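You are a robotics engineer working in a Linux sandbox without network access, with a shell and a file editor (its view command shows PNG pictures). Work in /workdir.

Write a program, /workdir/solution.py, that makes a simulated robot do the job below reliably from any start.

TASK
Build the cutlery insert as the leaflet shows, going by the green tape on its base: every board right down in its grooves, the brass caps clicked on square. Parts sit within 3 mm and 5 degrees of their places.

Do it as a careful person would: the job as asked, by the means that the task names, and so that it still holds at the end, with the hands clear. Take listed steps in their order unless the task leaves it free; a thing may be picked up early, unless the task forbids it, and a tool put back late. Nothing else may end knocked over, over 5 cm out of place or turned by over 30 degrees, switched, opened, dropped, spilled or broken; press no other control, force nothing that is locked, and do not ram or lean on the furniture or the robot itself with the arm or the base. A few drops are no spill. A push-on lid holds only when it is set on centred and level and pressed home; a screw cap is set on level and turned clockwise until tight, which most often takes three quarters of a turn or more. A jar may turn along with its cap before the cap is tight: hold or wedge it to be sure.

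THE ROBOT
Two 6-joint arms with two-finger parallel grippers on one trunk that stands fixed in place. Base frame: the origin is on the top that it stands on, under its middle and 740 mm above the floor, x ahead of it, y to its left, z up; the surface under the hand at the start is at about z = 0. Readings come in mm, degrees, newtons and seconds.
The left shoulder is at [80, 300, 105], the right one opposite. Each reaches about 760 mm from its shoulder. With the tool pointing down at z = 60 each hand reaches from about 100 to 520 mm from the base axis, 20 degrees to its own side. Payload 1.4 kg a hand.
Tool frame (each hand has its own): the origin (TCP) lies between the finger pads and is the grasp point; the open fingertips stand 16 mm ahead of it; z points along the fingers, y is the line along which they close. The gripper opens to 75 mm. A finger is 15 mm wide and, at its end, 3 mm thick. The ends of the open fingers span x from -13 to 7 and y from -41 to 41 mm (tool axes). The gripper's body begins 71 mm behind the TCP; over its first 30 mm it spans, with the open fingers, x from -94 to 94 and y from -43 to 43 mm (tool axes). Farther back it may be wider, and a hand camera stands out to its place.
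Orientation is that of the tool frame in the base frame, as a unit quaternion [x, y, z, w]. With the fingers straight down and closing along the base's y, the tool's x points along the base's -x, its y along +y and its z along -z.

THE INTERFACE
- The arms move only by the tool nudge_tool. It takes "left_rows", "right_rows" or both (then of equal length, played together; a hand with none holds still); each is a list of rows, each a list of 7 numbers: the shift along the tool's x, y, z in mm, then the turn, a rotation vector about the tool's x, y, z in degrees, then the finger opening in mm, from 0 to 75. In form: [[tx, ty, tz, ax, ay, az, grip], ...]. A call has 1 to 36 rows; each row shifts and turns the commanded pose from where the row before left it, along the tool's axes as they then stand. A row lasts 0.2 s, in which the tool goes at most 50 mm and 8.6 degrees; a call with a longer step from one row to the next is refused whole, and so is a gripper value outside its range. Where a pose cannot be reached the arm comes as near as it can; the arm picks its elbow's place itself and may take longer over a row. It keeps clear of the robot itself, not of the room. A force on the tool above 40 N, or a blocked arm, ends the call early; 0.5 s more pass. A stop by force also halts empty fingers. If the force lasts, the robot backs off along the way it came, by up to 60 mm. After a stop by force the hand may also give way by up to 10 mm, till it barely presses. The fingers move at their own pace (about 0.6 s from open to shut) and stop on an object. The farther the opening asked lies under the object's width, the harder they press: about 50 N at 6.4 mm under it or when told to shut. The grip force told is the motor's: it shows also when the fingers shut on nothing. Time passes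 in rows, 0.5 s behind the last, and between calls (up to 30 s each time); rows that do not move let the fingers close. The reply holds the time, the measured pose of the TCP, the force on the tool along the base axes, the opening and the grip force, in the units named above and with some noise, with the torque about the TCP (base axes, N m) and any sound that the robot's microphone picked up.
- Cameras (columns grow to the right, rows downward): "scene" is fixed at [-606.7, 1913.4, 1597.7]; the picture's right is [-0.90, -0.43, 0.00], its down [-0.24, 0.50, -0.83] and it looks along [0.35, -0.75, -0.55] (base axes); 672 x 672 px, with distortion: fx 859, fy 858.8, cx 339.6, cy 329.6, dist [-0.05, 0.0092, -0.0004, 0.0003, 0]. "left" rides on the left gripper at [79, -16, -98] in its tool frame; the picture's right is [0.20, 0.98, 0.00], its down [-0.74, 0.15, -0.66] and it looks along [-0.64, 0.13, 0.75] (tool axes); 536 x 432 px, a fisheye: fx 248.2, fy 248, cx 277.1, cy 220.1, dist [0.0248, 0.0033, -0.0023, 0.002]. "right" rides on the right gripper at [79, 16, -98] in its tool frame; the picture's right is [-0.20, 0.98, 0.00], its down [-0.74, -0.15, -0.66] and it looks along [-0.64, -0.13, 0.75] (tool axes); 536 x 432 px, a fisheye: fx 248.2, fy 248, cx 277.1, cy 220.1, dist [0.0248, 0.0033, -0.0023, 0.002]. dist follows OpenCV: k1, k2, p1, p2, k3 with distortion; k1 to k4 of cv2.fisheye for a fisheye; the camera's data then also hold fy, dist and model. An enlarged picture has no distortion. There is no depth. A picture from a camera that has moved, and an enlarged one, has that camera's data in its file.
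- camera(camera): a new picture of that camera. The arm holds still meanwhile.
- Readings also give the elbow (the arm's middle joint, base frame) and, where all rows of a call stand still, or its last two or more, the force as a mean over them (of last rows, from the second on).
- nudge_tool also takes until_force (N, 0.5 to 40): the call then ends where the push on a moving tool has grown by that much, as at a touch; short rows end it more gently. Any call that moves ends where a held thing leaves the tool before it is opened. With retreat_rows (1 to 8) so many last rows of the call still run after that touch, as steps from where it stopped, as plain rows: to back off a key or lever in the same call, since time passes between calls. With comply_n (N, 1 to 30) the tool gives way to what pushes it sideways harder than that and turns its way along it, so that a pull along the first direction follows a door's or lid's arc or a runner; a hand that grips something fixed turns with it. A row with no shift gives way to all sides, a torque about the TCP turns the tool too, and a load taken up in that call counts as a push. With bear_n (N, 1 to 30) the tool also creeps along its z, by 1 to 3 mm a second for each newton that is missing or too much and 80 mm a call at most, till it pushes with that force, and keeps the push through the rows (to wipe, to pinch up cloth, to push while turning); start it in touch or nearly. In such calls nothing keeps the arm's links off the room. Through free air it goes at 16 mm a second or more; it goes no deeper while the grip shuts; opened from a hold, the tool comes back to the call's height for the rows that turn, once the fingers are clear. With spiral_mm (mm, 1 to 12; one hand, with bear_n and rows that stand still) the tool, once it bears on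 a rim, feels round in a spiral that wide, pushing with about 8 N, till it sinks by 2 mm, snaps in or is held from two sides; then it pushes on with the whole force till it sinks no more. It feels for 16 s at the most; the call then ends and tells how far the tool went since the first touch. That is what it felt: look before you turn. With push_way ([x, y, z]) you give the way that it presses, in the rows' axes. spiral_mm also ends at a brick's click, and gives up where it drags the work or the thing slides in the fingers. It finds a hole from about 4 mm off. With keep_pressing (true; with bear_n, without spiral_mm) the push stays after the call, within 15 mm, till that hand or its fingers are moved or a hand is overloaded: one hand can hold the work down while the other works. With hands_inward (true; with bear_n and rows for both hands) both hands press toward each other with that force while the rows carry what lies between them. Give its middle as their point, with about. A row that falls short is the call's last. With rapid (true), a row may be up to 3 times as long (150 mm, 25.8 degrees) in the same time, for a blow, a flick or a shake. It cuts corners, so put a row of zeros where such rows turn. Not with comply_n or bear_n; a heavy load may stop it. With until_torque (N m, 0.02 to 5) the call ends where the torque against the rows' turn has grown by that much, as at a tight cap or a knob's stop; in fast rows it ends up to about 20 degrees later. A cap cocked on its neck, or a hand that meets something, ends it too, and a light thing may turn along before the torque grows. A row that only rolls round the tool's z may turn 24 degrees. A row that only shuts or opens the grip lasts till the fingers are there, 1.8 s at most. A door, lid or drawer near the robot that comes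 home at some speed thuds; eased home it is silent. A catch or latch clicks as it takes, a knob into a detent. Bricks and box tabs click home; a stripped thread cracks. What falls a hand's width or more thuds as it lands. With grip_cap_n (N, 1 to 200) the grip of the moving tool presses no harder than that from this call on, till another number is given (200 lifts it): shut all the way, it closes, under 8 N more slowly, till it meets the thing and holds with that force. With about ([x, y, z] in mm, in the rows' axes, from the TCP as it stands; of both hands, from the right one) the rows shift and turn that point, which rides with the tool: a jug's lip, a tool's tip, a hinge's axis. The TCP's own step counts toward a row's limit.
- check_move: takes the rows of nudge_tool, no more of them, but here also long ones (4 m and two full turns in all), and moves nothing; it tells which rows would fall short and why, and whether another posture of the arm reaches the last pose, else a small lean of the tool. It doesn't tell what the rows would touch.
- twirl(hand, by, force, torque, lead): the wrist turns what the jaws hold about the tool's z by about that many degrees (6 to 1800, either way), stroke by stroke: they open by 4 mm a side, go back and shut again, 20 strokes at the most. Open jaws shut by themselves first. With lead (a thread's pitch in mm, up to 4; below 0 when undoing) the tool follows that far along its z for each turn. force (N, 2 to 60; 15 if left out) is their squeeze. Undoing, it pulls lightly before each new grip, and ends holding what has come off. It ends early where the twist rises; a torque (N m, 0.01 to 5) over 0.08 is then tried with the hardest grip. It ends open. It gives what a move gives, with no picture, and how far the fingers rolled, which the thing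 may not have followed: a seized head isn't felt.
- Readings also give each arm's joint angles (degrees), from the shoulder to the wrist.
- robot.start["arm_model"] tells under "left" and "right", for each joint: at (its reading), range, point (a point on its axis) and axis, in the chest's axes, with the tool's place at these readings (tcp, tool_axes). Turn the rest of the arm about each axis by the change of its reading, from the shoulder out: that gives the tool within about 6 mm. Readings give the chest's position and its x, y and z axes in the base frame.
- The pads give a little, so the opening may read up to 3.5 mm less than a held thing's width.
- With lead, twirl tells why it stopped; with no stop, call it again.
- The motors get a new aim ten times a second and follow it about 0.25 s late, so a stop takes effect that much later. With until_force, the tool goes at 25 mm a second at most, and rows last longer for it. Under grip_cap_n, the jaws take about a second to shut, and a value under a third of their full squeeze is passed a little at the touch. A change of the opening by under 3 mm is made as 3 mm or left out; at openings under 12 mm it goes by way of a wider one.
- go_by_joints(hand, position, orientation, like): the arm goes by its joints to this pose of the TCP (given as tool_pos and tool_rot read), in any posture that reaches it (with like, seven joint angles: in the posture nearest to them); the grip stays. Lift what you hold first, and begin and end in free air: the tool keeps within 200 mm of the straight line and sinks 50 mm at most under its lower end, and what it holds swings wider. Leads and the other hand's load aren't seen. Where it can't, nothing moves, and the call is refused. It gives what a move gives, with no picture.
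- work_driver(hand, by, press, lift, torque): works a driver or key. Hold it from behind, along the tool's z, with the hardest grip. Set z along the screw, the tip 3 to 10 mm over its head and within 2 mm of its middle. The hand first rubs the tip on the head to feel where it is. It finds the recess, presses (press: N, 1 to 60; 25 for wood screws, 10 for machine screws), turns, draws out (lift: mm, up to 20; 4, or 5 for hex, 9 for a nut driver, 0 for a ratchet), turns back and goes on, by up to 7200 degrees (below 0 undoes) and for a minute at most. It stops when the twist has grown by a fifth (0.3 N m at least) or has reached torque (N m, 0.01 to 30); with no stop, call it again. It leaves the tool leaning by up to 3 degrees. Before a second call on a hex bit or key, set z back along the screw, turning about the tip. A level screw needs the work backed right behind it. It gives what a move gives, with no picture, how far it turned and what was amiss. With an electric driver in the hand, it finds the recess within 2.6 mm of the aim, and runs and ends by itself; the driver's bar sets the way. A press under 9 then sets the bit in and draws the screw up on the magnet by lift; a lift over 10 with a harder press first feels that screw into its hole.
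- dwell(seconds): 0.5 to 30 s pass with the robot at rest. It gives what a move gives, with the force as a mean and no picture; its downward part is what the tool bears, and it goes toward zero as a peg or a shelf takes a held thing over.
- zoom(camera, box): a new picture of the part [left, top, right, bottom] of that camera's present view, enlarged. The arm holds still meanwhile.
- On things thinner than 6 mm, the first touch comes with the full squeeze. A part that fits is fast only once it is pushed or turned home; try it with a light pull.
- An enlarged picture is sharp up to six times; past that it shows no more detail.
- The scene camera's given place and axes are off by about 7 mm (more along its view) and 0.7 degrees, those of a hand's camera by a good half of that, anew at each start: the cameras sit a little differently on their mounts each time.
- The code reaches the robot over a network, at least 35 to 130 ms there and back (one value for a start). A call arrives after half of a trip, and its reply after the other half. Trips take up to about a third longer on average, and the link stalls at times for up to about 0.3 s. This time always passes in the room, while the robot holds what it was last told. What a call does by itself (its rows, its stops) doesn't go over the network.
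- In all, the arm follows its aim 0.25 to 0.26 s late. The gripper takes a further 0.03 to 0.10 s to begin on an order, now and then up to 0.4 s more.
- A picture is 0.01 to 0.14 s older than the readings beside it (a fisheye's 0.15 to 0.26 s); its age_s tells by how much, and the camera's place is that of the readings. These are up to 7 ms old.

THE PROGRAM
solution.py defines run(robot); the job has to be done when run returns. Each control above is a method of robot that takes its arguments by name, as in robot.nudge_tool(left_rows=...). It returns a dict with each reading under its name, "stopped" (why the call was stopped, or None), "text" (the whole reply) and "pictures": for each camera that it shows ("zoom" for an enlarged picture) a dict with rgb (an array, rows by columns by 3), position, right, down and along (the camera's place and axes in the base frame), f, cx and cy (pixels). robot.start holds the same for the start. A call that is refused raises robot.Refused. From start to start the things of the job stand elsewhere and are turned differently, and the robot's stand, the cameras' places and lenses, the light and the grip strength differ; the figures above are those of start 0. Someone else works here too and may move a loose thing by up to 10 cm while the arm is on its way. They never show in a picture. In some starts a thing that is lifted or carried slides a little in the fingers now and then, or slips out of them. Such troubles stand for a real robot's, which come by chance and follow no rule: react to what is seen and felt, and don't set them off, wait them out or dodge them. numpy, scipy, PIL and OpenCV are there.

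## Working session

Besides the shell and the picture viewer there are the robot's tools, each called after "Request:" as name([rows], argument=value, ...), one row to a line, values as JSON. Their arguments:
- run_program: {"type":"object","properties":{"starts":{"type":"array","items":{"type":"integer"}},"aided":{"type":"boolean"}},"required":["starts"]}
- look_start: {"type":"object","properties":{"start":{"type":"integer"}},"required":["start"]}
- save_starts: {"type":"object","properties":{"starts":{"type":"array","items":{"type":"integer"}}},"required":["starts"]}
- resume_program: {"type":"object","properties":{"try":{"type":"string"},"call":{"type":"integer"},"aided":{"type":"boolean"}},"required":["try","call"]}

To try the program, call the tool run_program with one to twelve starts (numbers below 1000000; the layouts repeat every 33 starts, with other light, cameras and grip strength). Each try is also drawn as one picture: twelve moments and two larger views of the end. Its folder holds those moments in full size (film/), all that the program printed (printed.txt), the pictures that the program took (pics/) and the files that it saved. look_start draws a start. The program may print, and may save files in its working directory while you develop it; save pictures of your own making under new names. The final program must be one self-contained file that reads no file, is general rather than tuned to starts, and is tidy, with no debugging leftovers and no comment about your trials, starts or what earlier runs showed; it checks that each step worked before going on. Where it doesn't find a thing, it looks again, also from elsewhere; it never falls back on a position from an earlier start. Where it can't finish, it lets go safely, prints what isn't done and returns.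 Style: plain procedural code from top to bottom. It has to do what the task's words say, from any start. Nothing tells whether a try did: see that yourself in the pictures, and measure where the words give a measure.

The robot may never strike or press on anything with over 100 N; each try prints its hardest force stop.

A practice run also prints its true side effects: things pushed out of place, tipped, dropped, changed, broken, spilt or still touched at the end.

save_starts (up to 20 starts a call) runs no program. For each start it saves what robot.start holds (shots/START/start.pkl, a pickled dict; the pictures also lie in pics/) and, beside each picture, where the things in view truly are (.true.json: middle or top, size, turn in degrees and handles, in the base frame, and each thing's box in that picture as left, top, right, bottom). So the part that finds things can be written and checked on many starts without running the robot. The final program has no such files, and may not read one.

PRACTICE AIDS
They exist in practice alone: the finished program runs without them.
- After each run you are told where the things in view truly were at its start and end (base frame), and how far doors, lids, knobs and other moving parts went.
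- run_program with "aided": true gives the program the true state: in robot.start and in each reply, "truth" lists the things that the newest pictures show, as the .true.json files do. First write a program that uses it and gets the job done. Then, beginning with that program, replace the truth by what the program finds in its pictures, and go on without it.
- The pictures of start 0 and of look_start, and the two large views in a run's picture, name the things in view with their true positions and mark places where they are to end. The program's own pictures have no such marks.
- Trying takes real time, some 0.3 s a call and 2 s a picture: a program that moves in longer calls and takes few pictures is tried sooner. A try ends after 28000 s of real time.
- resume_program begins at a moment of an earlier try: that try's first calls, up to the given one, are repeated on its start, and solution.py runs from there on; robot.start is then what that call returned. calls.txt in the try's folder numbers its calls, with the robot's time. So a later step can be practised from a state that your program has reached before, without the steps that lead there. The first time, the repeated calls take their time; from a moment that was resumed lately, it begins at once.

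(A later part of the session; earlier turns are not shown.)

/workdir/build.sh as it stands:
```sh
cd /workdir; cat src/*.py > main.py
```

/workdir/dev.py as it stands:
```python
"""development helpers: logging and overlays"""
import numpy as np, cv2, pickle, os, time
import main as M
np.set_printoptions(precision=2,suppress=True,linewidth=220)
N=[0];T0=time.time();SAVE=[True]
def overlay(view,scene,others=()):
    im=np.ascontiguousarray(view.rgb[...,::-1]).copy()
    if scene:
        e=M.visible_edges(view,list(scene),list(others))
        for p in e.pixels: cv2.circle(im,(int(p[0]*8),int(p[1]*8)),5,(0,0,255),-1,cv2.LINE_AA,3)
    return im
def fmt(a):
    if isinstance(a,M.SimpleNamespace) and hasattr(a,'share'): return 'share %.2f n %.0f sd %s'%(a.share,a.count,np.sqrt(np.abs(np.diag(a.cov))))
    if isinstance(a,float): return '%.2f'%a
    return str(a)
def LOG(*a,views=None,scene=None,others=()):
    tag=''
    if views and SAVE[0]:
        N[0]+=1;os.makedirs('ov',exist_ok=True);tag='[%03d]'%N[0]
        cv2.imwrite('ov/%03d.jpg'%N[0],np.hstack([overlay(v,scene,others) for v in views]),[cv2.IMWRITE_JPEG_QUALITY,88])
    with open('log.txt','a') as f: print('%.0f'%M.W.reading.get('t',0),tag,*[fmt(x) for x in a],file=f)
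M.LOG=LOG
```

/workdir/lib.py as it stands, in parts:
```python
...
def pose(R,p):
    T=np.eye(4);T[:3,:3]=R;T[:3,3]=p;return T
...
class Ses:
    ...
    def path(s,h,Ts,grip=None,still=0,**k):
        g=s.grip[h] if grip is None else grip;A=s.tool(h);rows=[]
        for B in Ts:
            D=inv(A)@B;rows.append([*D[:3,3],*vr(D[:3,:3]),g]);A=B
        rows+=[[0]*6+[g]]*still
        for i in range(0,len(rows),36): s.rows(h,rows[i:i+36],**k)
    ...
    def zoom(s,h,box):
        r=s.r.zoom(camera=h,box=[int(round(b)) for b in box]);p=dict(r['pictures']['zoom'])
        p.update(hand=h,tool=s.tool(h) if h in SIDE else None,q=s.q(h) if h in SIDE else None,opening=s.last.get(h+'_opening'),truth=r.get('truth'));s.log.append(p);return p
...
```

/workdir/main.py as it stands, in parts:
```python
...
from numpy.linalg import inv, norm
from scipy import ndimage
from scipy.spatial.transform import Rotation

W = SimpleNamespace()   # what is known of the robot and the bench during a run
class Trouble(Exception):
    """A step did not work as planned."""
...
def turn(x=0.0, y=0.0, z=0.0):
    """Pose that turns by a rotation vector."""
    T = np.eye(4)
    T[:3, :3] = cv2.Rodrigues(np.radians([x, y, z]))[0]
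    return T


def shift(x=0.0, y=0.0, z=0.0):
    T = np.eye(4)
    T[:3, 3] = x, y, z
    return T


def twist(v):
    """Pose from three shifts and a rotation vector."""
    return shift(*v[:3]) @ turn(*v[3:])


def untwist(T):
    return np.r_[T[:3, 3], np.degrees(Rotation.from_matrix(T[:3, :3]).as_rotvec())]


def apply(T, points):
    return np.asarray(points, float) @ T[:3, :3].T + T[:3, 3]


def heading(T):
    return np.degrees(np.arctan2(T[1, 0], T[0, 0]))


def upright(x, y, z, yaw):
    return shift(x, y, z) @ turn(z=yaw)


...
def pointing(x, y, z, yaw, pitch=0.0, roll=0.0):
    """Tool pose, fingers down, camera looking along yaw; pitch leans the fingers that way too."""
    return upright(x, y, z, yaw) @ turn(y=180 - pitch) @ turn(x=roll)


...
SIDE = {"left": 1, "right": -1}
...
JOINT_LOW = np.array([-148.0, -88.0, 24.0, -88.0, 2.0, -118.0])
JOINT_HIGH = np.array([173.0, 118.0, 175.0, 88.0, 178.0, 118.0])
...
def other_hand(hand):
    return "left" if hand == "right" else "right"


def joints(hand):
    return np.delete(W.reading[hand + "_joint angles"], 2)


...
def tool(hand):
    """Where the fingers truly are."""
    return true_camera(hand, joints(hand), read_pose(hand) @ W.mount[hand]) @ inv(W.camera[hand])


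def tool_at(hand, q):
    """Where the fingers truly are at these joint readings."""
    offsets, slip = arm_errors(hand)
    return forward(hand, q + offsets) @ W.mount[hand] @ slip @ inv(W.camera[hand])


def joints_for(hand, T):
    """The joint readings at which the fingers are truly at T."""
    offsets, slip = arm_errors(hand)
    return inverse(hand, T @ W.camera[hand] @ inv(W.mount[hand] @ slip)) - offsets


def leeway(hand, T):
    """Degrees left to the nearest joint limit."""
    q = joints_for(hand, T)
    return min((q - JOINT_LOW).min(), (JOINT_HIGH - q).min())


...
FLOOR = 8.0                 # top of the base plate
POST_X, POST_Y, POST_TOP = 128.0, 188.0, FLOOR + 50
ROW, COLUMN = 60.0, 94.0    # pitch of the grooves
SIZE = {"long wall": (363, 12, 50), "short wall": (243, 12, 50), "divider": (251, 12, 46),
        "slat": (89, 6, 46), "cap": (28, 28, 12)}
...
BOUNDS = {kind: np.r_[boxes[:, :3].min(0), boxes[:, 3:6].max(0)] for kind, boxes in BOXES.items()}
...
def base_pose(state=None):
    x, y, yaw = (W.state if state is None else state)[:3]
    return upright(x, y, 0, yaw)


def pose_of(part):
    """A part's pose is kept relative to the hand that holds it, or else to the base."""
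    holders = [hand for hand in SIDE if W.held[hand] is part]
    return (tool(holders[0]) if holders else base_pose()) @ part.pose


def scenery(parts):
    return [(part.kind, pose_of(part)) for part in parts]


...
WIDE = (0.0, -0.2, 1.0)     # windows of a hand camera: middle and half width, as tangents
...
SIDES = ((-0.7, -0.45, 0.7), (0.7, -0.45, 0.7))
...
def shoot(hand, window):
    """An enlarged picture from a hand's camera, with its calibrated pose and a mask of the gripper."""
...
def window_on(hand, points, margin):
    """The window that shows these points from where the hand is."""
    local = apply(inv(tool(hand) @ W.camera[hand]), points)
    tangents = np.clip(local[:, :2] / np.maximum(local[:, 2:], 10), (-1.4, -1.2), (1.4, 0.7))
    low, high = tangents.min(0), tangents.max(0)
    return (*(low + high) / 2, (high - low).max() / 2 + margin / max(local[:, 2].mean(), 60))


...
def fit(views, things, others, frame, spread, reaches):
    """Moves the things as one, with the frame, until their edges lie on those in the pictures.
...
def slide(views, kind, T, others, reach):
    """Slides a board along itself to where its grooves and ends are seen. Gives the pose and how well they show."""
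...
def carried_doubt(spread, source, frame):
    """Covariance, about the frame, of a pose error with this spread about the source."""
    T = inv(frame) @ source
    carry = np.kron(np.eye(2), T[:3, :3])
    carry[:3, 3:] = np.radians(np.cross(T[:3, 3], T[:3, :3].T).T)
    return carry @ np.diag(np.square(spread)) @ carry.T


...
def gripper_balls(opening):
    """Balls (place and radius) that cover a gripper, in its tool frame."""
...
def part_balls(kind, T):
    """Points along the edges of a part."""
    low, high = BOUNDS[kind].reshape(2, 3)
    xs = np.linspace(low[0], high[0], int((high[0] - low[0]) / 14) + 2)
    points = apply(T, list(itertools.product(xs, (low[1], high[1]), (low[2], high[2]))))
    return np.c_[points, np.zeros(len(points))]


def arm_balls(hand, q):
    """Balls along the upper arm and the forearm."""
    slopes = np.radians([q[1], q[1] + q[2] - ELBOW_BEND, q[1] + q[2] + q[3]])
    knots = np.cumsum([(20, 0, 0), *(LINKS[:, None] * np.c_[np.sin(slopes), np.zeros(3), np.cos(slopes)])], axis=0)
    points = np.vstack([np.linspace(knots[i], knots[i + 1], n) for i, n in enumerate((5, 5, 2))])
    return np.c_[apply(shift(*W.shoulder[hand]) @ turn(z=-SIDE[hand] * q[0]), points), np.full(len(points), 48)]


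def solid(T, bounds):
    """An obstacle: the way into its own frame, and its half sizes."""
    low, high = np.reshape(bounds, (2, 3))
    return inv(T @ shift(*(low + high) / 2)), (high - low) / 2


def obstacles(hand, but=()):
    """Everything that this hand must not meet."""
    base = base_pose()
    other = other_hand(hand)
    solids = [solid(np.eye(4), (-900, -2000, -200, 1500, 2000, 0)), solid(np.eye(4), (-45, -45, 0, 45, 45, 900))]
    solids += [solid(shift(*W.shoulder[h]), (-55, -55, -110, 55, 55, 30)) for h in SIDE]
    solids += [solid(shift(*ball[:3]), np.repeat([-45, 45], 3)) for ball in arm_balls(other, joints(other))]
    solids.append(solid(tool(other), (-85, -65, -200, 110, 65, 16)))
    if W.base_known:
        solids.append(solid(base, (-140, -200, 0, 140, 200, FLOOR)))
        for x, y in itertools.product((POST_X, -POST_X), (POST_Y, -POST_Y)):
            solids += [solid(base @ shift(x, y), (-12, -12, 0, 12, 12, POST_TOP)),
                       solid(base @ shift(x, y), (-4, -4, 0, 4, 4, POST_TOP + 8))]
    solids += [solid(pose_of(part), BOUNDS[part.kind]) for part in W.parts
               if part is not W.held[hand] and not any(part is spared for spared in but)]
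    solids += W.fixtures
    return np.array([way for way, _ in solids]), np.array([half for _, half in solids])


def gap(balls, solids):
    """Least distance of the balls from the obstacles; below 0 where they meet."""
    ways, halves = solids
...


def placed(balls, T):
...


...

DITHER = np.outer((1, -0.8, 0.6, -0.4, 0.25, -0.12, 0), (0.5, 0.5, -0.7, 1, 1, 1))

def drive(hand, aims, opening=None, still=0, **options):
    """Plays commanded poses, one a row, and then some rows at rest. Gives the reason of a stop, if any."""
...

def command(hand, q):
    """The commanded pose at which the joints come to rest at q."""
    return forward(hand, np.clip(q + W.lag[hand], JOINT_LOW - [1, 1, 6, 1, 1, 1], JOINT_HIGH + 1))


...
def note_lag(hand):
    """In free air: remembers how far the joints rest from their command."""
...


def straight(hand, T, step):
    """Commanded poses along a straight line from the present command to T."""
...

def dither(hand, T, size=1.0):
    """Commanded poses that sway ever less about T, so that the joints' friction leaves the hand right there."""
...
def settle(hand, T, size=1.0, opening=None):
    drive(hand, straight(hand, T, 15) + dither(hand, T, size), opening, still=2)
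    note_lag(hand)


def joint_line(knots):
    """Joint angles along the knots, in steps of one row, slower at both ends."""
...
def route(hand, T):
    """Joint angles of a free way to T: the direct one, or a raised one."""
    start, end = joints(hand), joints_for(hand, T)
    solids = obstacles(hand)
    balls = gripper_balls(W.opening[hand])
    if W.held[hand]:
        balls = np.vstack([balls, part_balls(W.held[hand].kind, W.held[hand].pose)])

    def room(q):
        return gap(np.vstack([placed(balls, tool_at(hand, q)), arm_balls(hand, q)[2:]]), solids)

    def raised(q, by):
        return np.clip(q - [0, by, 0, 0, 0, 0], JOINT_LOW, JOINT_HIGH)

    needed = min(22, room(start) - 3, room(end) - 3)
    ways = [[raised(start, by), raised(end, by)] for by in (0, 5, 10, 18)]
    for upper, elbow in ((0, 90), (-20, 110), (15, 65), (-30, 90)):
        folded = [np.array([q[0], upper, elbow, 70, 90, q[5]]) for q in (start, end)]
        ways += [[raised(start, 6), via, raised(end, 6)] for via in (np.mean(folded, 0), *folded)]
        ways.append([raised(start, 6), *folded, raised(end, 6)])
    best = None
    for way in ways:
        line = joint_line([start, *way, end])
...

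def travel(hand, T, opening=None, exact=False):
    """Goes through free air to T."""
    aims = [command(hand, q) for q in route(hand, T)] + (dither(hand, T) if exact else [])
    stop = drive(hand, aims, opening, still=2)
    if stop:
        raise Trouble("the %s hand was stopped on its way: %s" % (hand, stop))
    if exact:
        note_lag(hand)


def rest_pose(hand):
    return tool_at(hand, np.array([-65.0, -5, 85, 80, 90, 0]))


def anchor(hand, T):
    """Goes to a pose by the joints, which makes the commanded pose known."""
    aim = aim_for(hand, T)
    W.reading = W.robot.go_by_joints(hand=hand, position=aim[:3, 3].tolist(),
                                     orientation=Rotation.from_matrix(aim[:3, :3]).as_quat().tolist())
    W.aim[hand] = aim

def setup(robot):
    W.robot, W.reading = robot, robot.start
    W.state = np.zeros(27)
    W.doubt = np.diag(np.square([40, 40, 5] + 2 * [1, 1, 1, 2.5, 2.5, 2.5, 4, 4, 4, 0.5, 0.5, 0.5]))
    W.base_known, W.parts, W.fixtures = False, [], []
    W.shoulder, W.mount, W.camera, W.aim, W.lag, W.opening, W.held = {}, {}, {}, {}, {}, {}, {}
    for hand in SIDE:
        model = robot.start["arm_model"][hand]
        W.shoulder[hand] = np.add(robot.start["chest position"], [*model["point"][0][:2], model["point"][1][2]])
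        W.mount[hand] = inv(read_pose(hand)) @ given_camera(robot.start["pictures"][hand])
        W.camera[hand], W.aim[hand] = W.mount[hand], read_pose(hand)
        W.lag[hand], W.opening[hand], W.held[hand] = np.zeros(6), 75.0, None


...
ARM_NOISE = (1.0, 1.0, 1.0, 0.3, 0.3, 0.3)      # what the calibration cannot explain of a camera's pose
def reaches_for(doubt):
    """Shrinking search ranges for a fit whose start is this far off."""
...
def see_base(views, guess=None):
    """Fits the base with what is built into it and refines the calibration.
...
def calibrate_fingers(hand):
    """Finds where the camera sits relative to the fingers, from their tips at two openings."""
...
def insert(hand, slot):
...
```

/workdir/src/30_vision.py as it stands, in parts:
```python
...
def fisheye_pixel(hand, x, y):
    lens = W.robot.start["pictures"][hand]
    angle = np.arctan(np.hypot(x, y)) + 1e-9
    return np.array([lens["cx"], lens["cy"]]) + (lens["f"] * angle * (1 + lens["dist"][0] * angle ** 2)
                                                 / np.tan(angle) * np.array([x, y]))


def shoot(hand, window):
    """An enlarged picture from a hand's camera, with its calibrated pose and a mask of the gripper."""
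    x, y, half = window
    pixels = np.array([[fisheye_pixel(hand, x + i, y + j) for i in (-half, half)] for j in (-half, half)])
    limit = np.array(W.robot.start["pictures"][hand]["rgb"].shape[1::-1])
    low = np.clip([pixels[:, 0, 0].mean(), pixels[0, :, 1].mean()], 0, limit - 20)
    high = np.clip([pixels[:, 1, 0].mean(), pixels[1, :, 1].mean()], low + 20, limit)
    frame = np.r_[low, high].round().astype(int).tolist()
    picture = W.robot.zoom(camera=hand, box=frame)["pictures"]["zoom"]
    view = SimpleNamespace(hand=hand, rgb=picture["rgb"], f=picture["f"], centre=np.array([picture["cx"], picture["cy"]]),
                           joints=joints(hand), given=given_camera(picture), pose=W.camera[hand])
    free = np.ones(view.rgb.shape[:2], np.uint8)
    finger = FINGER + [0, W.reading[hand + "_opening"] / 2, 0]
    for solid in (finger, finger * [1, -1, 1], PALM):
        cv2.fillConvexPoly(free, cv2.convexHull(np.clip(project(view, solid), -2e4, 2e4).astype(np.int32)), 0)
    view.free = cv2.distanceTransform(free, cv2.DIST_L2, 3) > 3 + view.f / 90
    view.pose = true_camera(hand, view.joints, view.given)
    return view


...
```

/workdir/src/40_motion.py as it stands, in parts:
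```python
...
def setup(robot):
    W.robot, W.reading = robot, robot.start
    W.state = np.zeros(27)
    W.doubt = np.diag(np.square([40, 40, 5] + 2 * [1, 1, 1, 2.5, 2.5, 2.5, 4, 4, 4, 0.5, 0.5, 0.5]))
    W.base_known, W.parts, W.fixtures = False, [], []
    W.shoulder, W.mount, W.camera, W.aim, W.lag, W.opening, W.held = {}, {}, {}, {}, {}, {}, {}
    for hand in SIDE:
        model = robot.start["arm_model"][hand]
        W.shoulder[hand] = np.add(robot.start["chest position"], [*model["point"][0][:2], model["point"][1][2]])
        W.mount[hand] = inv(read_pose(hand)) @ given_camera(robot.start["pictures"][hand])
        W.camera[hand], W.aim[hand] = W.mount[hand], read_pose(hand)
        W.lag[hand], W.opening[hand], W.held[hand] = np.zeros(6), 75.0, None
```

View /tmp/m.png

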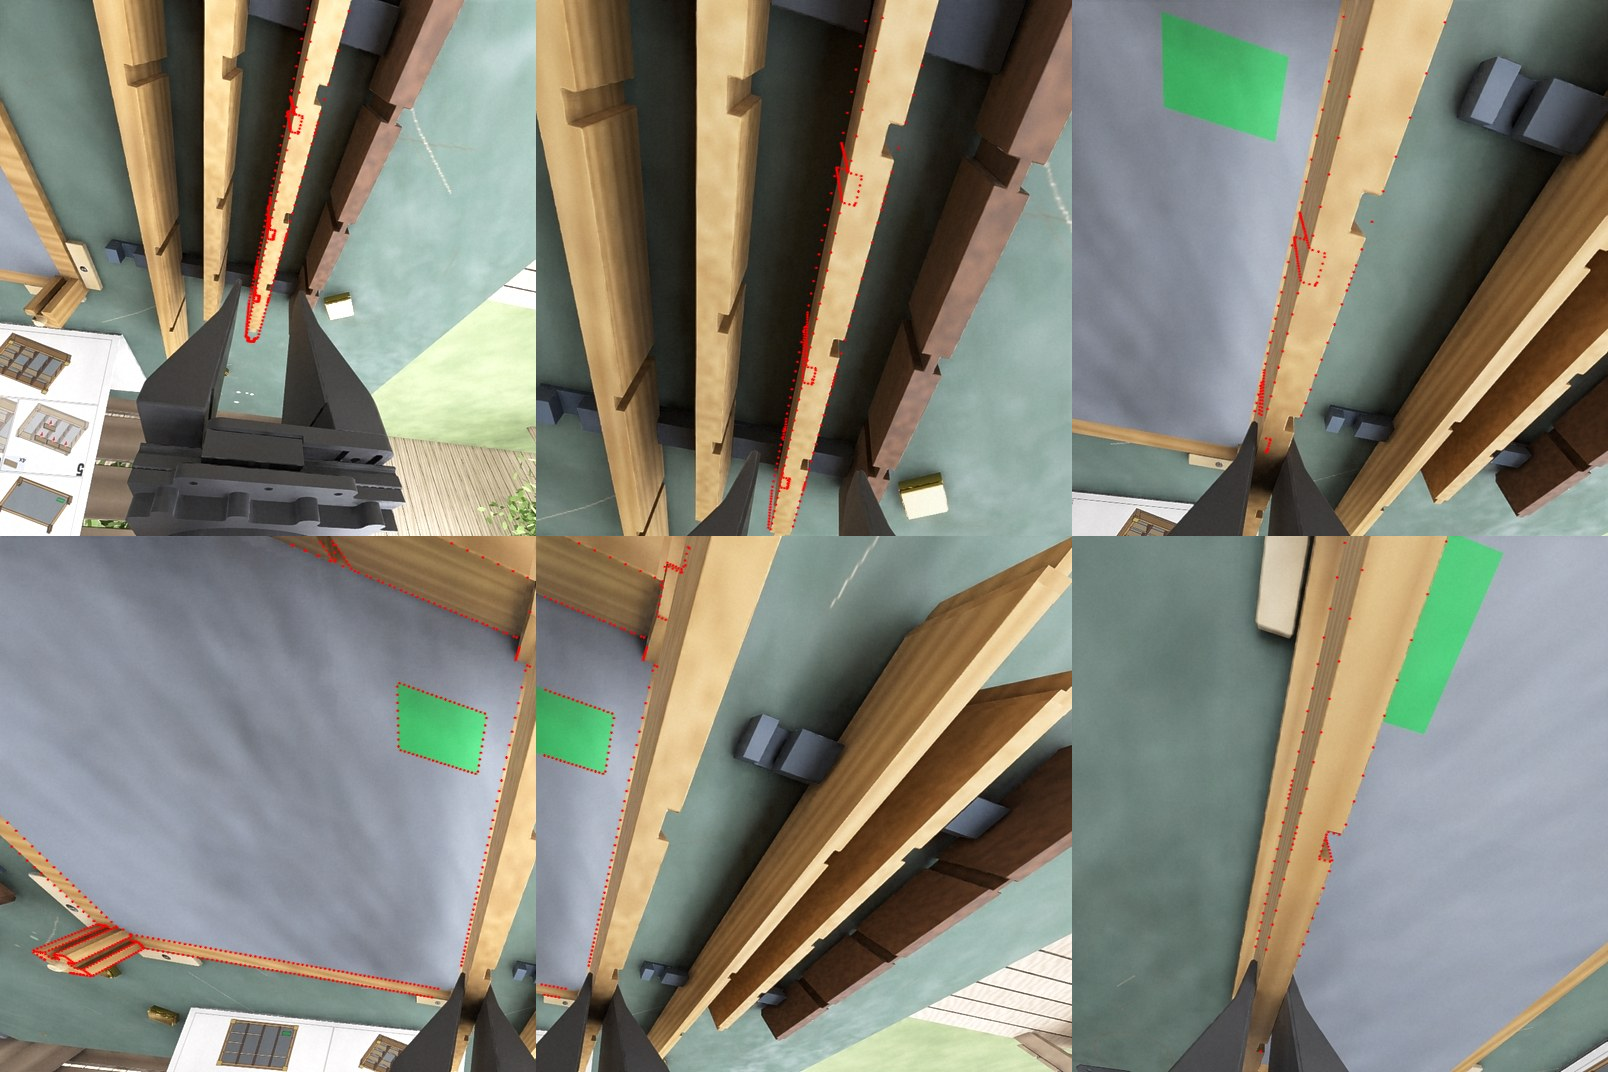

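```bash
cd /workdir
python3 - <<'E'
p='/workdir/src/40_motion.py';s=open(p).read()
a=s.index('    needed = min(22');b=s.index('def travel')
s=s[:a]+'''    def spare(line):
        """The least room beyond what is wanted; less is wanted near an end that is tight itself."""
        places = np.array([tool_at(hand, q)[:3, 3] for q in line])
        wanted = np.minimum(*(free - 4 + 0.25 * norm(places - places[i], axis=1) for i, free in ends))
        return (np.array([room(q) for q in line]) - np.minimum(wanted, 25)).min()

    ends = (0, room(start)), (-1, room(end))
    ways = [[raised(start, by), raised(end, by)] for by in (0, 4, 8, 13, 20)]
    for upper, elbow in ((0, 90), (-20, 110), (15, 65), (-30, 90)):
        folded = [np.array([q[0], upper, elbow, 70, 90, q[5]]) for q in (start, end)]
        ways += [[raised(start, 8), via, raised(end, 8)] for via in (np.mean(folded, 0), *folded)]
        ways.append([raised(start, 8), *folded, raised(end, 8)])
    tried = []
    for way in ways:
        line = joint_line([start, *way, end])
        tried.append((spare(line), line))
        if tried[-1][0] >= 0:
            break
    least, line = max(tried, key=lambda each: each[0])
    LOG("route", hand, len(tried), least, len(line)) if len(tried) > 4 else None
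    if least < -15:
        raise Trouble("no free way for the %s hand" % hand)
    return line[1:]


'''+s[b:]
s=s.replace("start, end = joints(hand), joints_for(hand, T)","start, end = joints(hand), np.clip(joints_for(hand, T), JOINT_LOW, JOINT_HIGH)")
s=s.replace('''    stop = drive(hand, aims, opening, still=2)
    if stop:
        raise Trouble("the %s hand was stopped on its way: %s" % (hand, stop))
''','''    move(hand, aims, opening)
''')
s=s.replace('''    drive(hand, straight(hand, T, 15) + dither(hand, T, size), opening, still=2)
''','''    move(hand, straight(hand, T, 15) + dither(hand, T, size), opening)
''')
s=s.replace('''def command(hand, q):''','''def move(hand, aims, opening=None):
    """A move that must not be stopped."""
    stop = drive(hand, aims, opening, still=2)
    if stop:
        raise Trouble("the %s hand was stopped: %s" % (hand, stop))


def command(hand, q):''')
s=s.replace('''def travel(hand, T, opening=None, exact=False):
    """Goes through free air to T."""
''','''def travel(hand, T, opening=None, exact=False):
    """Goes through free air to T, or as near as the joints allow."""
''')
s=s.replace('''def rest_pose(hand):
    return tool_at(hand, np.array([-65.0, -5, 85, 80, 90, 0]))
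''','''def rest_pose(hand):
    return tool_at(hand, REST)


def use(hand):
    """Makes room for this hand by sending the other one to its rest."""
    other = other_hand(hand)
    if np.abs(joints(other) - REST).max() > 5:
        travel(other, rest_pose(other))
''')
s=s.replace("DITHER = ","REST = np.array([-80.0, -10, 85, 80, 90, 0])\nDITHER = ")
open(p,'w').write(s)
E
cat > src/70_plan.py <<'E'


# ---------------------------------------------------------------- choosing hands, grips and resting places

def slat_slot(row, column):
    return upright(row * ROW, (1.5 - column) * COLUMN, FLOOR + 46, 90)


# The leaflet's steps, in the base's frame. Slat columns are counted from the tape, and row -1 is the tape's row.
STEPS = [("long wall", [upright(side * POST_X, 0, POST_TOP, side * 90) for side in (1, -1)]),
         ("short wall", [upright(0, side * POST_Y, POST_TOP, 90 + side * 90) for side in (1, -1)]),
         ("divider", [upright(0, k * COLUMN, FLOOR + 46, 0) for k in (0, 1, -1)]),
         ("slat", [slat_slot(1, 0), slat_slot(1, 1), slat_slot(1, 2), slat_slot(-1, 2)]),
         ("slat", [slat_slot(row, 3) for row in (1, 0, -1)]),
         ("cap", [upright(x, y, POST_TOP + 12, 0) for x in (POST_X, -POST_X) for y in (POST_Y, -POST_Y)])]
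SPARE_SLOTS = [slat_slot(0, 0), slat_slot(-1, 0), slat_slot(0, 1), slat_slot(-1, 1), slat_slot(0, 2)]
ALIKE = {"long wall": (0,), "short wall": (0,), "divider": (0, 180), "slat": (0, 180), "cap": (0, 90, 180, 270)}
GRIP_PLACES = {"long wall": {-28: 0, 22: 4}, "short wall": {14: 0, -30: 3, 36: 3}, "divider": {14: 0, -30: 3, 36: 3, -88: 25},
               "slat": {0: 0, -20: 6}, "cap": {0: 0}}      # how far beyond a part's middle to grip it, and the cost of that
EXTRA_MOVE = 100


def grip_choices(kind):
    """Costs and poses (the tool in the part's frame) of the grips on a part."""
    yaws, pitches, depth = ((0, 90, 180, 270), range(0, 50, 5), 9) if kind == "cap" else ((0, 180), range(-10, 35, 4), 22)
    return [(cost + abs(pitch - 6) / 3 + (pitch < 0) * 3 + max(pitch - 25, 0),
             upright(0, 0, -depth, yaw) @ shift(along) @ turn(y=180 - pitch) @ shift(z=-16))
            for yaw in yaws for pitch in pitches for along, cost in GRIP_PLACES[kind].items()]


GRIPS = {kind: grip_choices(kind) for kind in SIZE}


def leaning(grip, lean):
    """The grip leant sideways about the fingertips; the part will follow as the fingers shut."""
    return shift(*apply(grip, (0, 0, 8))) @ turn(*lean * np.array([grip[1, 1], -grip[0, 1], 0])) @ shift(*-apply(grip, (0, 0, 8))) @ grip


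def strain(hand, kind, T, rise, solids):
    """The cost of having the tool at T and lifting it from there; infinite where that cannot be done."""
    angle = leeway(hand, T)
    angle = min(angle, leeway(hand, shift(z=rise) @ T)) if angle > 0 else angle
    room = gap(placed(OPEN_GRIPPER[kind], T), solids) if angle > 0.5 else 0
    return np.inf if room < 1.5 else 20 / (angle + 0.5) + 20 / room


def grip_costs(kind, T, solids, rise, leans=(0,)):
    """For each hand and grip: the least cost at a part in pose T, and the lean that goes with it."""
    costs = np.array([[[strain(hand, kind, T @ leaning(grip, lean), rise, solids[hand]) + abs(lean) * 2 for lean in leans]
                       for _, grip in GRIPS[kind]] for hand in SIDE])
    return costs.min(2), np.take(leans, costs.argmin(2))


def resting_places(part):
    """Poses, in the base's frame, where a part may be left for the other hand or another grip."""
    kind = part.kind
    if kind == "slat":
        taken = [other.pose[:3, 3] for other in W.parts if other is not part]
        return [T @ turn(z=yaw) for T in SPARE_SLOTS + W.rack_places for yaw in ALIKE[kind]
                if norm(np.subtract(taken, T[:3, 3]), axis=1).min() > 20]
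    ways, halves = obstacles("left", but=[part])
    solids = ways[halves[:, 2] < 90], halves[halves[:, 2] < 90]
    places = []
    spots = [(x, y, FLOOR) for x in (-70, 0, 70) for y in (-130, -40, 0, 40, 130) if kind != "cap"]
    spots += [(*apply(inv(base_pose()), (x, y, 0))[:2], 0) for x in range(130, 520, 40) for y in range(-480, 481, 60)]
    for (x, y, floor), yaw in itertools.product(spots, range(0, 360, 30)):
        T = upright(x, y, floor + SIZE[kind][2], yaw)
        outline = part_balls(kind, T)[1::2]
        if floor:
            flat = (np.abs(outline[:, :2]) < (POST_X + 6, POST_Y + 6)).all()
        else:
            flat = is_bare(apply(base_pose(), outline[:, :3]))
        if flat and gap(placed(outline, shift(z=45 - T[2, 3]) @ base_pose()), solids) > 14:
            places.append(T)
    return places


def choose_move(kind, slots, allowed):
    """The next move towards filling one of the allowed slots: part, hand, grip, lean and where to put it."""
    parts = [part for part in W.parts if part.kind == kind and not part.slot]
    if len(parts) < len(slots):
        raise Trouble("a %s is missing" % kind)
    own = np.array([cost for cost, _ in GRIPS[kind]])
    rise = SIZE[kind][2] + 12
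    sources = []
    for part in parts:
        solids = {hand: obstacles(hand, but=[part], arms=False) for hand in SIDE}
        sources.append(grip_costs(kind, pose_of(part), solids, rise - 10))
        if sources[-1][0].min() > 25:
            sources[-1] = grip_costs(kind, pose_of(part), solids, 20, (0, 8, -8, 16, -16, 24, -24, 32, -32))
    solids = {hand: obstacles(hand, but=[part for part in parts if part.parked], arms=False) for hand in SIDE}
    targets = [[slot @ turn(z=yaw) for yaw in ALIKE[kind]] for slot in slots]
    ends = np.array([[grip_costs(kind, base_pose() @ T, solids, rise)[0] + own for T in alike] for alike in targets])
    direct = np.array([[(source + end).min() for end in ends] for source, _ in sources])
    tries = np.array([part.tries for part in parts])[:, None]
    table = np.minimum(direct, EXTRA_MOVE + np.array([min(source.min(), 1e3) for source, _ in sources])[:, None]) + 30 * tries
    pairs = [(table[i, j] - 200 * parts[i].parked, i, j) for i, j in zip(*linear_sum_assignment(table)) if j < allowed]
    _, i, j = min(pairs)
    part, (source, leans) = parts[i], sources[i]
    places, costs = targets[j], ends[j]
    if direct[i, j] > EXTRA_MOVE:
        rests = resting_places(part)
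        solids = {hand: obstacles(hand, but=[part], arms=False) for hand in SIDE}
        at_rest = np.array([grip_costs(kind, base_pose() @ T, solids, rise)[0] for T in rests]).reshape(-1, *source.shape)
        onward = ends[j].min(0)
        for _ in range(2):
            via = at_rest + own + EXTRA_MOVE + (at_rest + onward).min(axis=(1, 2), keepdims=True)
            onward = np.minimum(onward, via.min(0, initial=np.inf))
        places, costs = places + rests, np.concatenate([costs, via])
    k, h, g = np.unravel_index(np.argmin(source + costs), costs.shape)
    if not np.isfinite(source[h, g] + costs[k, h, g]):
        raise Trouble("neither hand can bring a %s to its place" % kind)
    LOG("plan", kind, pose_of(part)[:3, 3], list(SIDE)[h], "grip", untwist(GRIPS[kind][g][1] @ shift(z=16))[:3], np.degrees(np.arcsin(GRIPS[kind][g][1][2, 0])), "lean", leans[h, g], "to", places[k][:3, 3], heading(places[k]), "cost", source[h, g], costs[k, h, g])
    return SimpleNamespace(part=part, hand=list(SIDE)[h], grip=GRIPS[kind][g][1], lean=leans[h, g], place=places[k],
                           slot=j if k < len(targets[j]) else None)
E
cat > src/60_handle.py <<'E'


# ---------------------------------------------------------------- handling parts

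OPENING = {kind: size[1] + 20 for kind, size in SIZE.items()}
OPEN_GRIPPER = {kind: gripper_balls(opening) for kind, opening in OPENING.items()}


def surroundings(part):
    return [("base", base_pose())] + scenery(other for other in W.parts if other is not part)


def fit_part(part, views, T, doubt):
    """Fits a part that is near T; for a board, first across and then along it."""
    others = surroundings(part)
    found = fit(views, [(part.kind, T)], others, T, doubt, reaches_for(np.sqrt(doubt[1, 1])))
    along = 1.0
    if part.kind != "cap":
        T, along = slide(views, part.kind, found.pose, others, 2 + 3 * np.sqrt(doubt[0, 0]))
        found = fit(views, [(part.kind, T)], others, T, doubt, (2, 1.5, 1))
    found.along = along
    return found


def see_part(part, views, spread):
    """Fits a part that stands on the bench or in the base."""
    T = pose_of(part)
    found = fit_part(part, views, T, np.diag(np.square(spread, dtype=float)) + carried_doubt(ARM_NOISE, views[0].pose, T))
    LOG("part", part.kind, found, found.along, untwist(inv(T) @ found.pose), views=views, scene=[(part.kind, found.pose)], others=surroundings(part))
    return found


def part_window(hand, kind, T):
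    """The window on that stretch of a part which lies between the fingers and the camera."""
    low, high = BOUNDS[kind].reshape(2, 3)
    ends = np.clip(apply(inv(T) @ tool(hand), [(-25, 0, 20), (105, 0, 0)])[:, 0], low[0], high[0])
    return window_on(hand, apply(T, list(itertools.product(ends, (low[1], high[1]), (0, low[2])))), 12)


def see_held(hand, spread):
    part = W.held[hand]
    T = pose_of(part)
    views = [shoot(hand, part_window(hand, part.kind, T))]
    found = fit_part(part, views, T, np.diag(np.square(spread, dtype=float)))
    LOG("held", part.kind, found, found.along, untwist(inv(T) @ found.pose), views=views, scene=[(part.kind, found.pose)], others=surroundings(part))
    part.pose = inv(tool(hand)) @ found.pose
    return found


def status(hand, text, T):
    LOG(text, untwist(inv(T) @ tool(hand)), "F", np.array(W.reading[hand + "_contact_force"]), W.reading[hand + "_opening"], W.reading["stopped"], W.reading["text"].split("sound")[1][:80] if "sound" in W.reading["text"] else "")


def lower(hand, T, clear):
    """Goes straight down to T. Where it is still this far above T, it learns how the joints trail."""
    move(hand, straight(hand, shift(z=clear) @ T, 6))
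    note_lag(hand)
    move(hand, straight(hand, T, 4))


def pick(hand, part, grip, lean):
    kind = part.kind
    reach = leaning(grip, lean)
    travel(hand, shift(z=70) @ pose_of(part) @ reach, OPENING[kind], exact=True)
    found = see_part(part, [shoot(hand, WIDE), shoot(hand, part_window(hand, kind, pose_of(part)))], (6, 6, 1, 0.5, 0.5, 3))
    part.pose = inv(base_pose()) @ found.pose
    settle(hand, shift(z=32) @ found.pose @ reach, 0.6)
    found = see_part(part, [shoot(hand, WIDE), shoot(hand, part_window(hand, kind, pose_of(part)))], (2, 2, 1, 0.5, 0.5, 1))
    T = found.pose @ reach
    lower(hand, T, 12)
    status(hand, "down", T)
    away = untwist(inv(found.pose) @ tool(hand) @ inv(reach))
    closing = grip[:3, 1]
    away[:3] -= closing * (away[:3] @ closing)
    away[3:] = closing * (away[3:] @ closing)
    drive(hand, [], 0, still=4)
    status(hand, "shut", T)
    part.pose, part.slot, part.parked, W.held[hand] = inv(twist(away) @ grip), None, False, part
    move(hand, straight(hand, shift(z=SIZE[kind][2] + 25) @ T, 10))
    see_held(hand, (2, 1, 1.5, 1, 1.5, 1))


def put(hand, place, grooved):
    part = W.held[hand]
    entry = 10 if part.kind == "cap" else SIZE[part.kind][2] if grooved else 0
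    travel(hand, shift(z=max(entry, 40) + 22) @ base_pose() @ place @ inv(part.pose), exact=True)
    for _ in range(2):
        see_held(hand, (1, 0.5, 1, 0.3, 0.5, 0.3))
        base = see_base([shoot(hand, window) for window in SIDES])
        base = base_pose() if base is None else base
        T = base @ place @ inv(part.pose)
        LOG("off", untwist(inv(base @ place) @ pose_of(part)))
        settle(hand, shift(z=entry + 12) @ T, 0.6)
    lower(hand, shift(z=max(entry - 14, 0)) @ T, min(entry, 14) + 4)
    status(hand, "in", shift(z=max(entry - 14, 0)) @ T)
    see_held(hand, (1, 0.5, 2, 0.3, 3, 0.3))
    LOG("off", untwist(inv(base @ place) @ pose_of(part)))
    for depth in ((5, 12, 22, 35) if part.kind == "cap" and grooved else (3,)):
        drive(hand, straight(hand, shift(z=-depth) @ T, 6), still=2)
        status(hand, "home %d" % depth, T)
    if part.kind == "cap":
        move(hand, straight(hand, shift(z=-2) @ T, 10))
    drive(hand, [], OPENING[part.kind], still=4)
    status(hand, "open", T)
    part.pose, W.held[hand] = place, None
    move(hand, straight(hand, shift(z=60) @ T, 12))
    see_part(part, [shoot(hand, WIDE), shoot(hand, part_window(hand, part.kind, pose_of(part)))], (1, 1, 2, 0.5, 0.5, 0.5))
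E
cat > src/90_run.py <<'E'


# ---------------------------------------------------------------- the job

def new_part(kind, T):
    part = SimpleNamespace(kind=kind, pose=inv(base_pose()) @ T, slot=None, parked=False, tries=0)
    W.parts.append(part)
    return part


def open_slots(kind, first):
    """The empty slots of this kind, from the given step on."""
    filled = [part.slot for part in W.parts]
    return [(step, k) for step in range(first, len(STEPS)) for k in range(len(STEPS[step][1]))
            if STEPS[step][0] == kind and (step, k) not in filled]


def build():
    for step, (kind, _) in enumerate(STEPS):
        while True:
            slots = open_slots(kind, step)
            allowed = sum(slot[0] == step for slot in slots)
            if not allowed:
                break
            plan = choose_move(kind, [STEPS[s][1][k] for s, k in slots], allowed)
            use(plan.hand)
            origin = plan.part.pose
            if kind == "slat" and not plan.part.parked:
                W.rack_places.append(origin)
            pick(plan.hand, plan.part, plan.grip, plan.lean)
            put(plan.hand, plan.place, plan.slot is not None or kind == "slat")
            plan.part.slot, plan.part.parked = (None, True) if plan.slot is None else (slots[plan.slot], False)
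E
python3 - <<'E'
p='/workdir/src/35_space.py';s=open(p).read()
s=s.replace('''def obstacles(hand, but=()):
    """Everything that this hand must not meet."""''','''def obstacles(hand, but=(), arms=True):
    """Everything that this hand must not meet, with or without the other arm."""''')
s=s.replace('''    solids += [solid(shift(*ball[:3]), np.repeat([-45, 45], 3)) for ball in arm_balls(other, joints(other))]
    solids.append(solid(tool(other), (-85, -65, -200, 110, 65, 16)))
''','''    if arms:
        solids += [solid(shift(*ball[:3]), np.repeat([-45, 45], 3)) for ball in arm_balls(other, joints(other))]
        solids.append(solid(tool(other), (-85, -65, -200, 110, 65, 16)))
''')
open(p,'w').write(s)
p='/workdir/src/70_plan.py';s=open(p).read()
s=s.replace('''    ways, halves = obstacles("left", but=[part])
    solids = ways[halves[:, 2] < 90], halves[halves[:, 2] < 90]
''','''    solids = obstacles("left", but=[part], arms=False)
''')
open(p,'w').write(s)
p='/workdir/src/10_head.py';s=open(p).read()
s=s.replace("from scipy import ndimage\n","from scipy import ndimage\nfrom scipy.optimize import linear_sum_assignment\n")
open(p,'w').write(s)
p='/workdir/src/40_motion.py';s=open(p).read()
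s=s.replace("W.base_known, W.parts, W.fixtures = False, [], []","W.base_known, W.parts, W.fixtures, W.rack_places = False, [], [], []")
open(p,'w').write(s)
E
cat > solution.py <<'E'
import sys; sys.path.insert(0,'/workdir')
import main
from main import *
import dev
from dev import LOG
main.is_bare=lambda pts: bool(((pts[:,0]<185)&(pts[:,0]>70)&(abs(pts[:,1])<200)).all() or ((pts[:,0]<450)&(pts[:,1]<-420)).all())
def run(robot):
    setup(robot)
    for h in SIDE:
        drive(h,straight(h,shift(z=25)@tool(h),15))
        anchor(h,rest_pose(h))
    W.state[:3]=340,50,0;W.base_known=True
    W.fixtures.append(solid(upright(565,50,0,4)@turn(y=30),(0,-215,0,60,215,310)))
    add=lambda kind,x,y,z,yaw:new_part(kind,upright(x,y,z,yaw))
    [add('long wall',365,y,54,0) for y in (312,355)];[add('short wall',320,y,54,0) for y in (398,441)]
    [add('divider',320,y,50,0) for y in (484,-212,-255)];[add('slat',210+44*i,-345,50,90) for i in range(7)]
    add('cap',618,404,12,-142);add('cap',431,535,12,-57)
    for h in SIDE:
        s=SIDE[h];use(h)
        for i,T in enumerate([pointing(330,50+s*90,220,-s*45,20),pointing(320,50+s*40-20,135,-s*70,12),pointing(300,50+s*60,135,s*20,8),pointing(360,30-s*10,140,-s*110,10,-s*10),pointing(360,50-s*40,140,-s*40,25)]):
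            travel(h,T)
            see_base([shoot(h,w) for w in SIDES])
            if i==1: calibrate_fingers(h)
    travel(h,pointing(480,-280,140,10,20),75)
    for t in robot.zoom(camera=h,box=[120,20,420,280])['truth']:
        LOG(t)
        if 'cap' in t['name'] and t['middle'][1]<0: add('cap',*t['middle'][:2],12,t['turn'])
    build()
    for h in SIDE: travel(h,rest_pose(h),75)
E
sh build.sh && python3 -c "import main"; head -c 700 shots/2/pics/000_scene.true.json
```

```text
{"time_s": 0.0, "things": [{"name": "long oak wall", "centre": [365.0, 312.0, 29.0], "size": [363.0, 12.0, 50.0], "yaw": 0.0, "tilt": 0, "foot_top_z": [4.0, 54.0], "box": [195, 212, 249, 352]}, {"name": "short oak wall", "centre": [320.0, 398.0, 29.0], "size": [243.0, 12.0, 50.0], "yaw": 0.0, "tilt": 0, "foot_top_z": [4.0, 54.0], "box": [156, 240, 205, 341]}, {"name": "long oak wall", "centre": [365.0, 355.0, 29.0], "size": [363.0, 12.0, 50.0], "yaw": 0.0, "tilt": 0, "foot_top_z": [4.0, 54.0], "box": [174, 211, 233, 350]}, {"name": "short oak wall", "centre": [320.0, 441.0, 29.0], "size": [243.0, 12.0, 50.0], "yaw": 0.0, "tilt": 0, "foot_top_z": [4.0, 54.0], "box": [137, 240, 187, 337]}, {"n
```

```bash
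cd /workdir && python3 - <<'E'
p='/workdir/src/70_plan.py';s=open(p).read()
s=s.replace("shift(z=45 - T[2, 3])","shift(z=24 - T[2, 3])")
open(p,'w').write(s)
p='/workdir/src/30_vision.py';s=open(p).read()
s=s.replace('lens = W.robot.start["pictures"][hand]','lens = W.lens[hand]').replace('W.robot.start["pictures"][hand]["rgb"]','W.lens[hand]["rgb"]')
open(p,'w').write(s)
p='/workdir/src/40_motion.py';s=open(p).read()
s=s.replace("W.robot, W.reading = robot, robot.start","W.robot, W.reading, W.lens = robot, robot.start, robot.start[\"pictures\"]")
open(p,'w').write(s)
p='/workdir/src/90_run.py';s=open(p).read()
s=s.replace("            plan = choose_move","            CHECKPOINT()\n            plan = choose_move")
open(p,'w').write(s)
p='solution.py';s=open(p).read()
s=s.replace("t['middle']","t['centre']").replace("t['turn']","t['yaw']").replace("    setup(robot)","    robot=dev.Counted(robot);setup(robot)").replace("        LOG(t)\n","")
open(p,'w').write(s)
E
cat >> dev.py <<'E'
CALLS=[0]
class Counted:
    def __init__(s,r): s.r=r;s.start=r.start;s.Refused=r.Refused
    def __getattr__(s,n):
        f=getattr(s.r,n)
        def g(**k):
            CALLS[0]+=1;return f(**k)
        return g
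def CHECKPOINT():
    os.makedirs('ck',exist_ok=True)
    d={k:v for k,v in vars(M.W).items() if k not in('robot',)}
    d['reading']={k:v for k,v in d['reading'].items() if k not in('pictures',)}
    pickle.dump(d,open('ck/%04d.pkl'%CALLS[0],'wb'));LOG('checkpoint',CALLS[0],'real %.0f'%(time.time()-T0))
def restore(robot,path):
    vars(M.W).update(pickle.load(open(path,'rb')));M.W.robot=Counted(robot);CALLS[0]=int(os.path.basename(path)[:4])
M.CHECKPOINT=CHECKPOINT
E
sh build.sh && python3 -c "import main"
```

```text
(no output)
```

Request:
run_program(starts=[2], aided=true)

```text
start 2: the program crashed; ended at 906 s after 527 calls; force stops 0; side effects: none; picture: runs/012_start2/film.png
truly, at the start (base frame, mm): long oak wall middle [365.0, 312.0, 29.0], turned 0.0 degrees; short oak wall middle [320.0, 398.0, 29.0], turned 0.0 degrees; long oak wall middle [365.0, 355.0, 29.0], turned 0.0 degrees; short oak wall middle [320.0, 441.0, 29.0], turned 0.0 degrees; walnut divider middle [320.0, 484.0, 27.0], turned 0.0 degrees; walnut divider middle [320.0, -212.0, 27.0], turned 0.0 degrees; walnut divider middle [320.0, -255.0, 27.0], turned 0.0 degrees; beech slat middle [210.0, -345.0, 27.0], turned -90.0 degrees; beech slat middle [254.0, -345.0, 27.0], turned -90.0 degrees; beech slat middle [298.0, -345.0, 27.0], turned -90.0 degrees; beech slat middle [342.0, -345.0, 27.0], turned -90.0 degrees; beech slat middle [386.0, -345.0, 27.0], turned -90.0 degrees; beech slat middle [430.0, -345.0, 27.0], turned -90.0 degrees; beech slat middle [474.0, -345.0, 27.0], turned -90.0 degrees; brass corner cap middle [618.0, 404.0, 6.0], turned -142.0 degrees; brass corner cap middle [431.0, 535.0, 6.0], turned -57.0 degrees
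truly, at the end (base frame, mm): long oak wall middle [468.0, 51.0, 33.0], turned 90.0 degrees; short oak wall middle [340.0, 240.0, 33.0], turned -180.0 degrees; long oak wall middle [212.0, 52.0, 33.0], turned -90.0 degrees; short oak wall middle [343.0, -180.0, 19.0], turned -7.0 degrees; walnut divider middle [340.0, 145.0, 31.0], turned 0.0 degrees; walnut divider middle [340.0, 51.0, 31.0], turned 0.0 degrees; walnut divider middle [341.0, -42.0, 31.0], turned 0.0 degrees; beech slat middle [341.0, -89.0, 31.0], turned 90.0 degrees; beech slat middle [281.0, -89.0, 31.0], turned 90.0 degrees; beech slat middle [280.0, 4.0, 31.0], turned 90.0 degrees; beech slat middle [402.0, -92.0, 51.0], turned 90.0 degrees; beech slat middle [400.0, 4.0, 31.0], turned 90.0 degrees; beech slat middle [401.0, 102.0, 53.0], turned 86.0 degrees; beech slat middle [401.0, 196.0, 77.0], turned 91.0 degrees; brass corner cap middle [618.0, 404.0, 6.0], turned -142.0 degrees; brass corner cap middle [431.0, 535.0, 6.0], turned -57.0 degrees
Traceback (most recent call last):
  File "solution.py", line 27, in run
    build()
    ~~~~~^^
  File "/workdir/main.py", line 1014, in build
    plan = choose_move(kind, [STEPS[s][1][k] for s, k in slots], allowed)
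  File "/workdir/main.py", line 955, in choose_move
    raise Trouble("a %s is missing" % kind)
main.Trouble: a cap is missing
```

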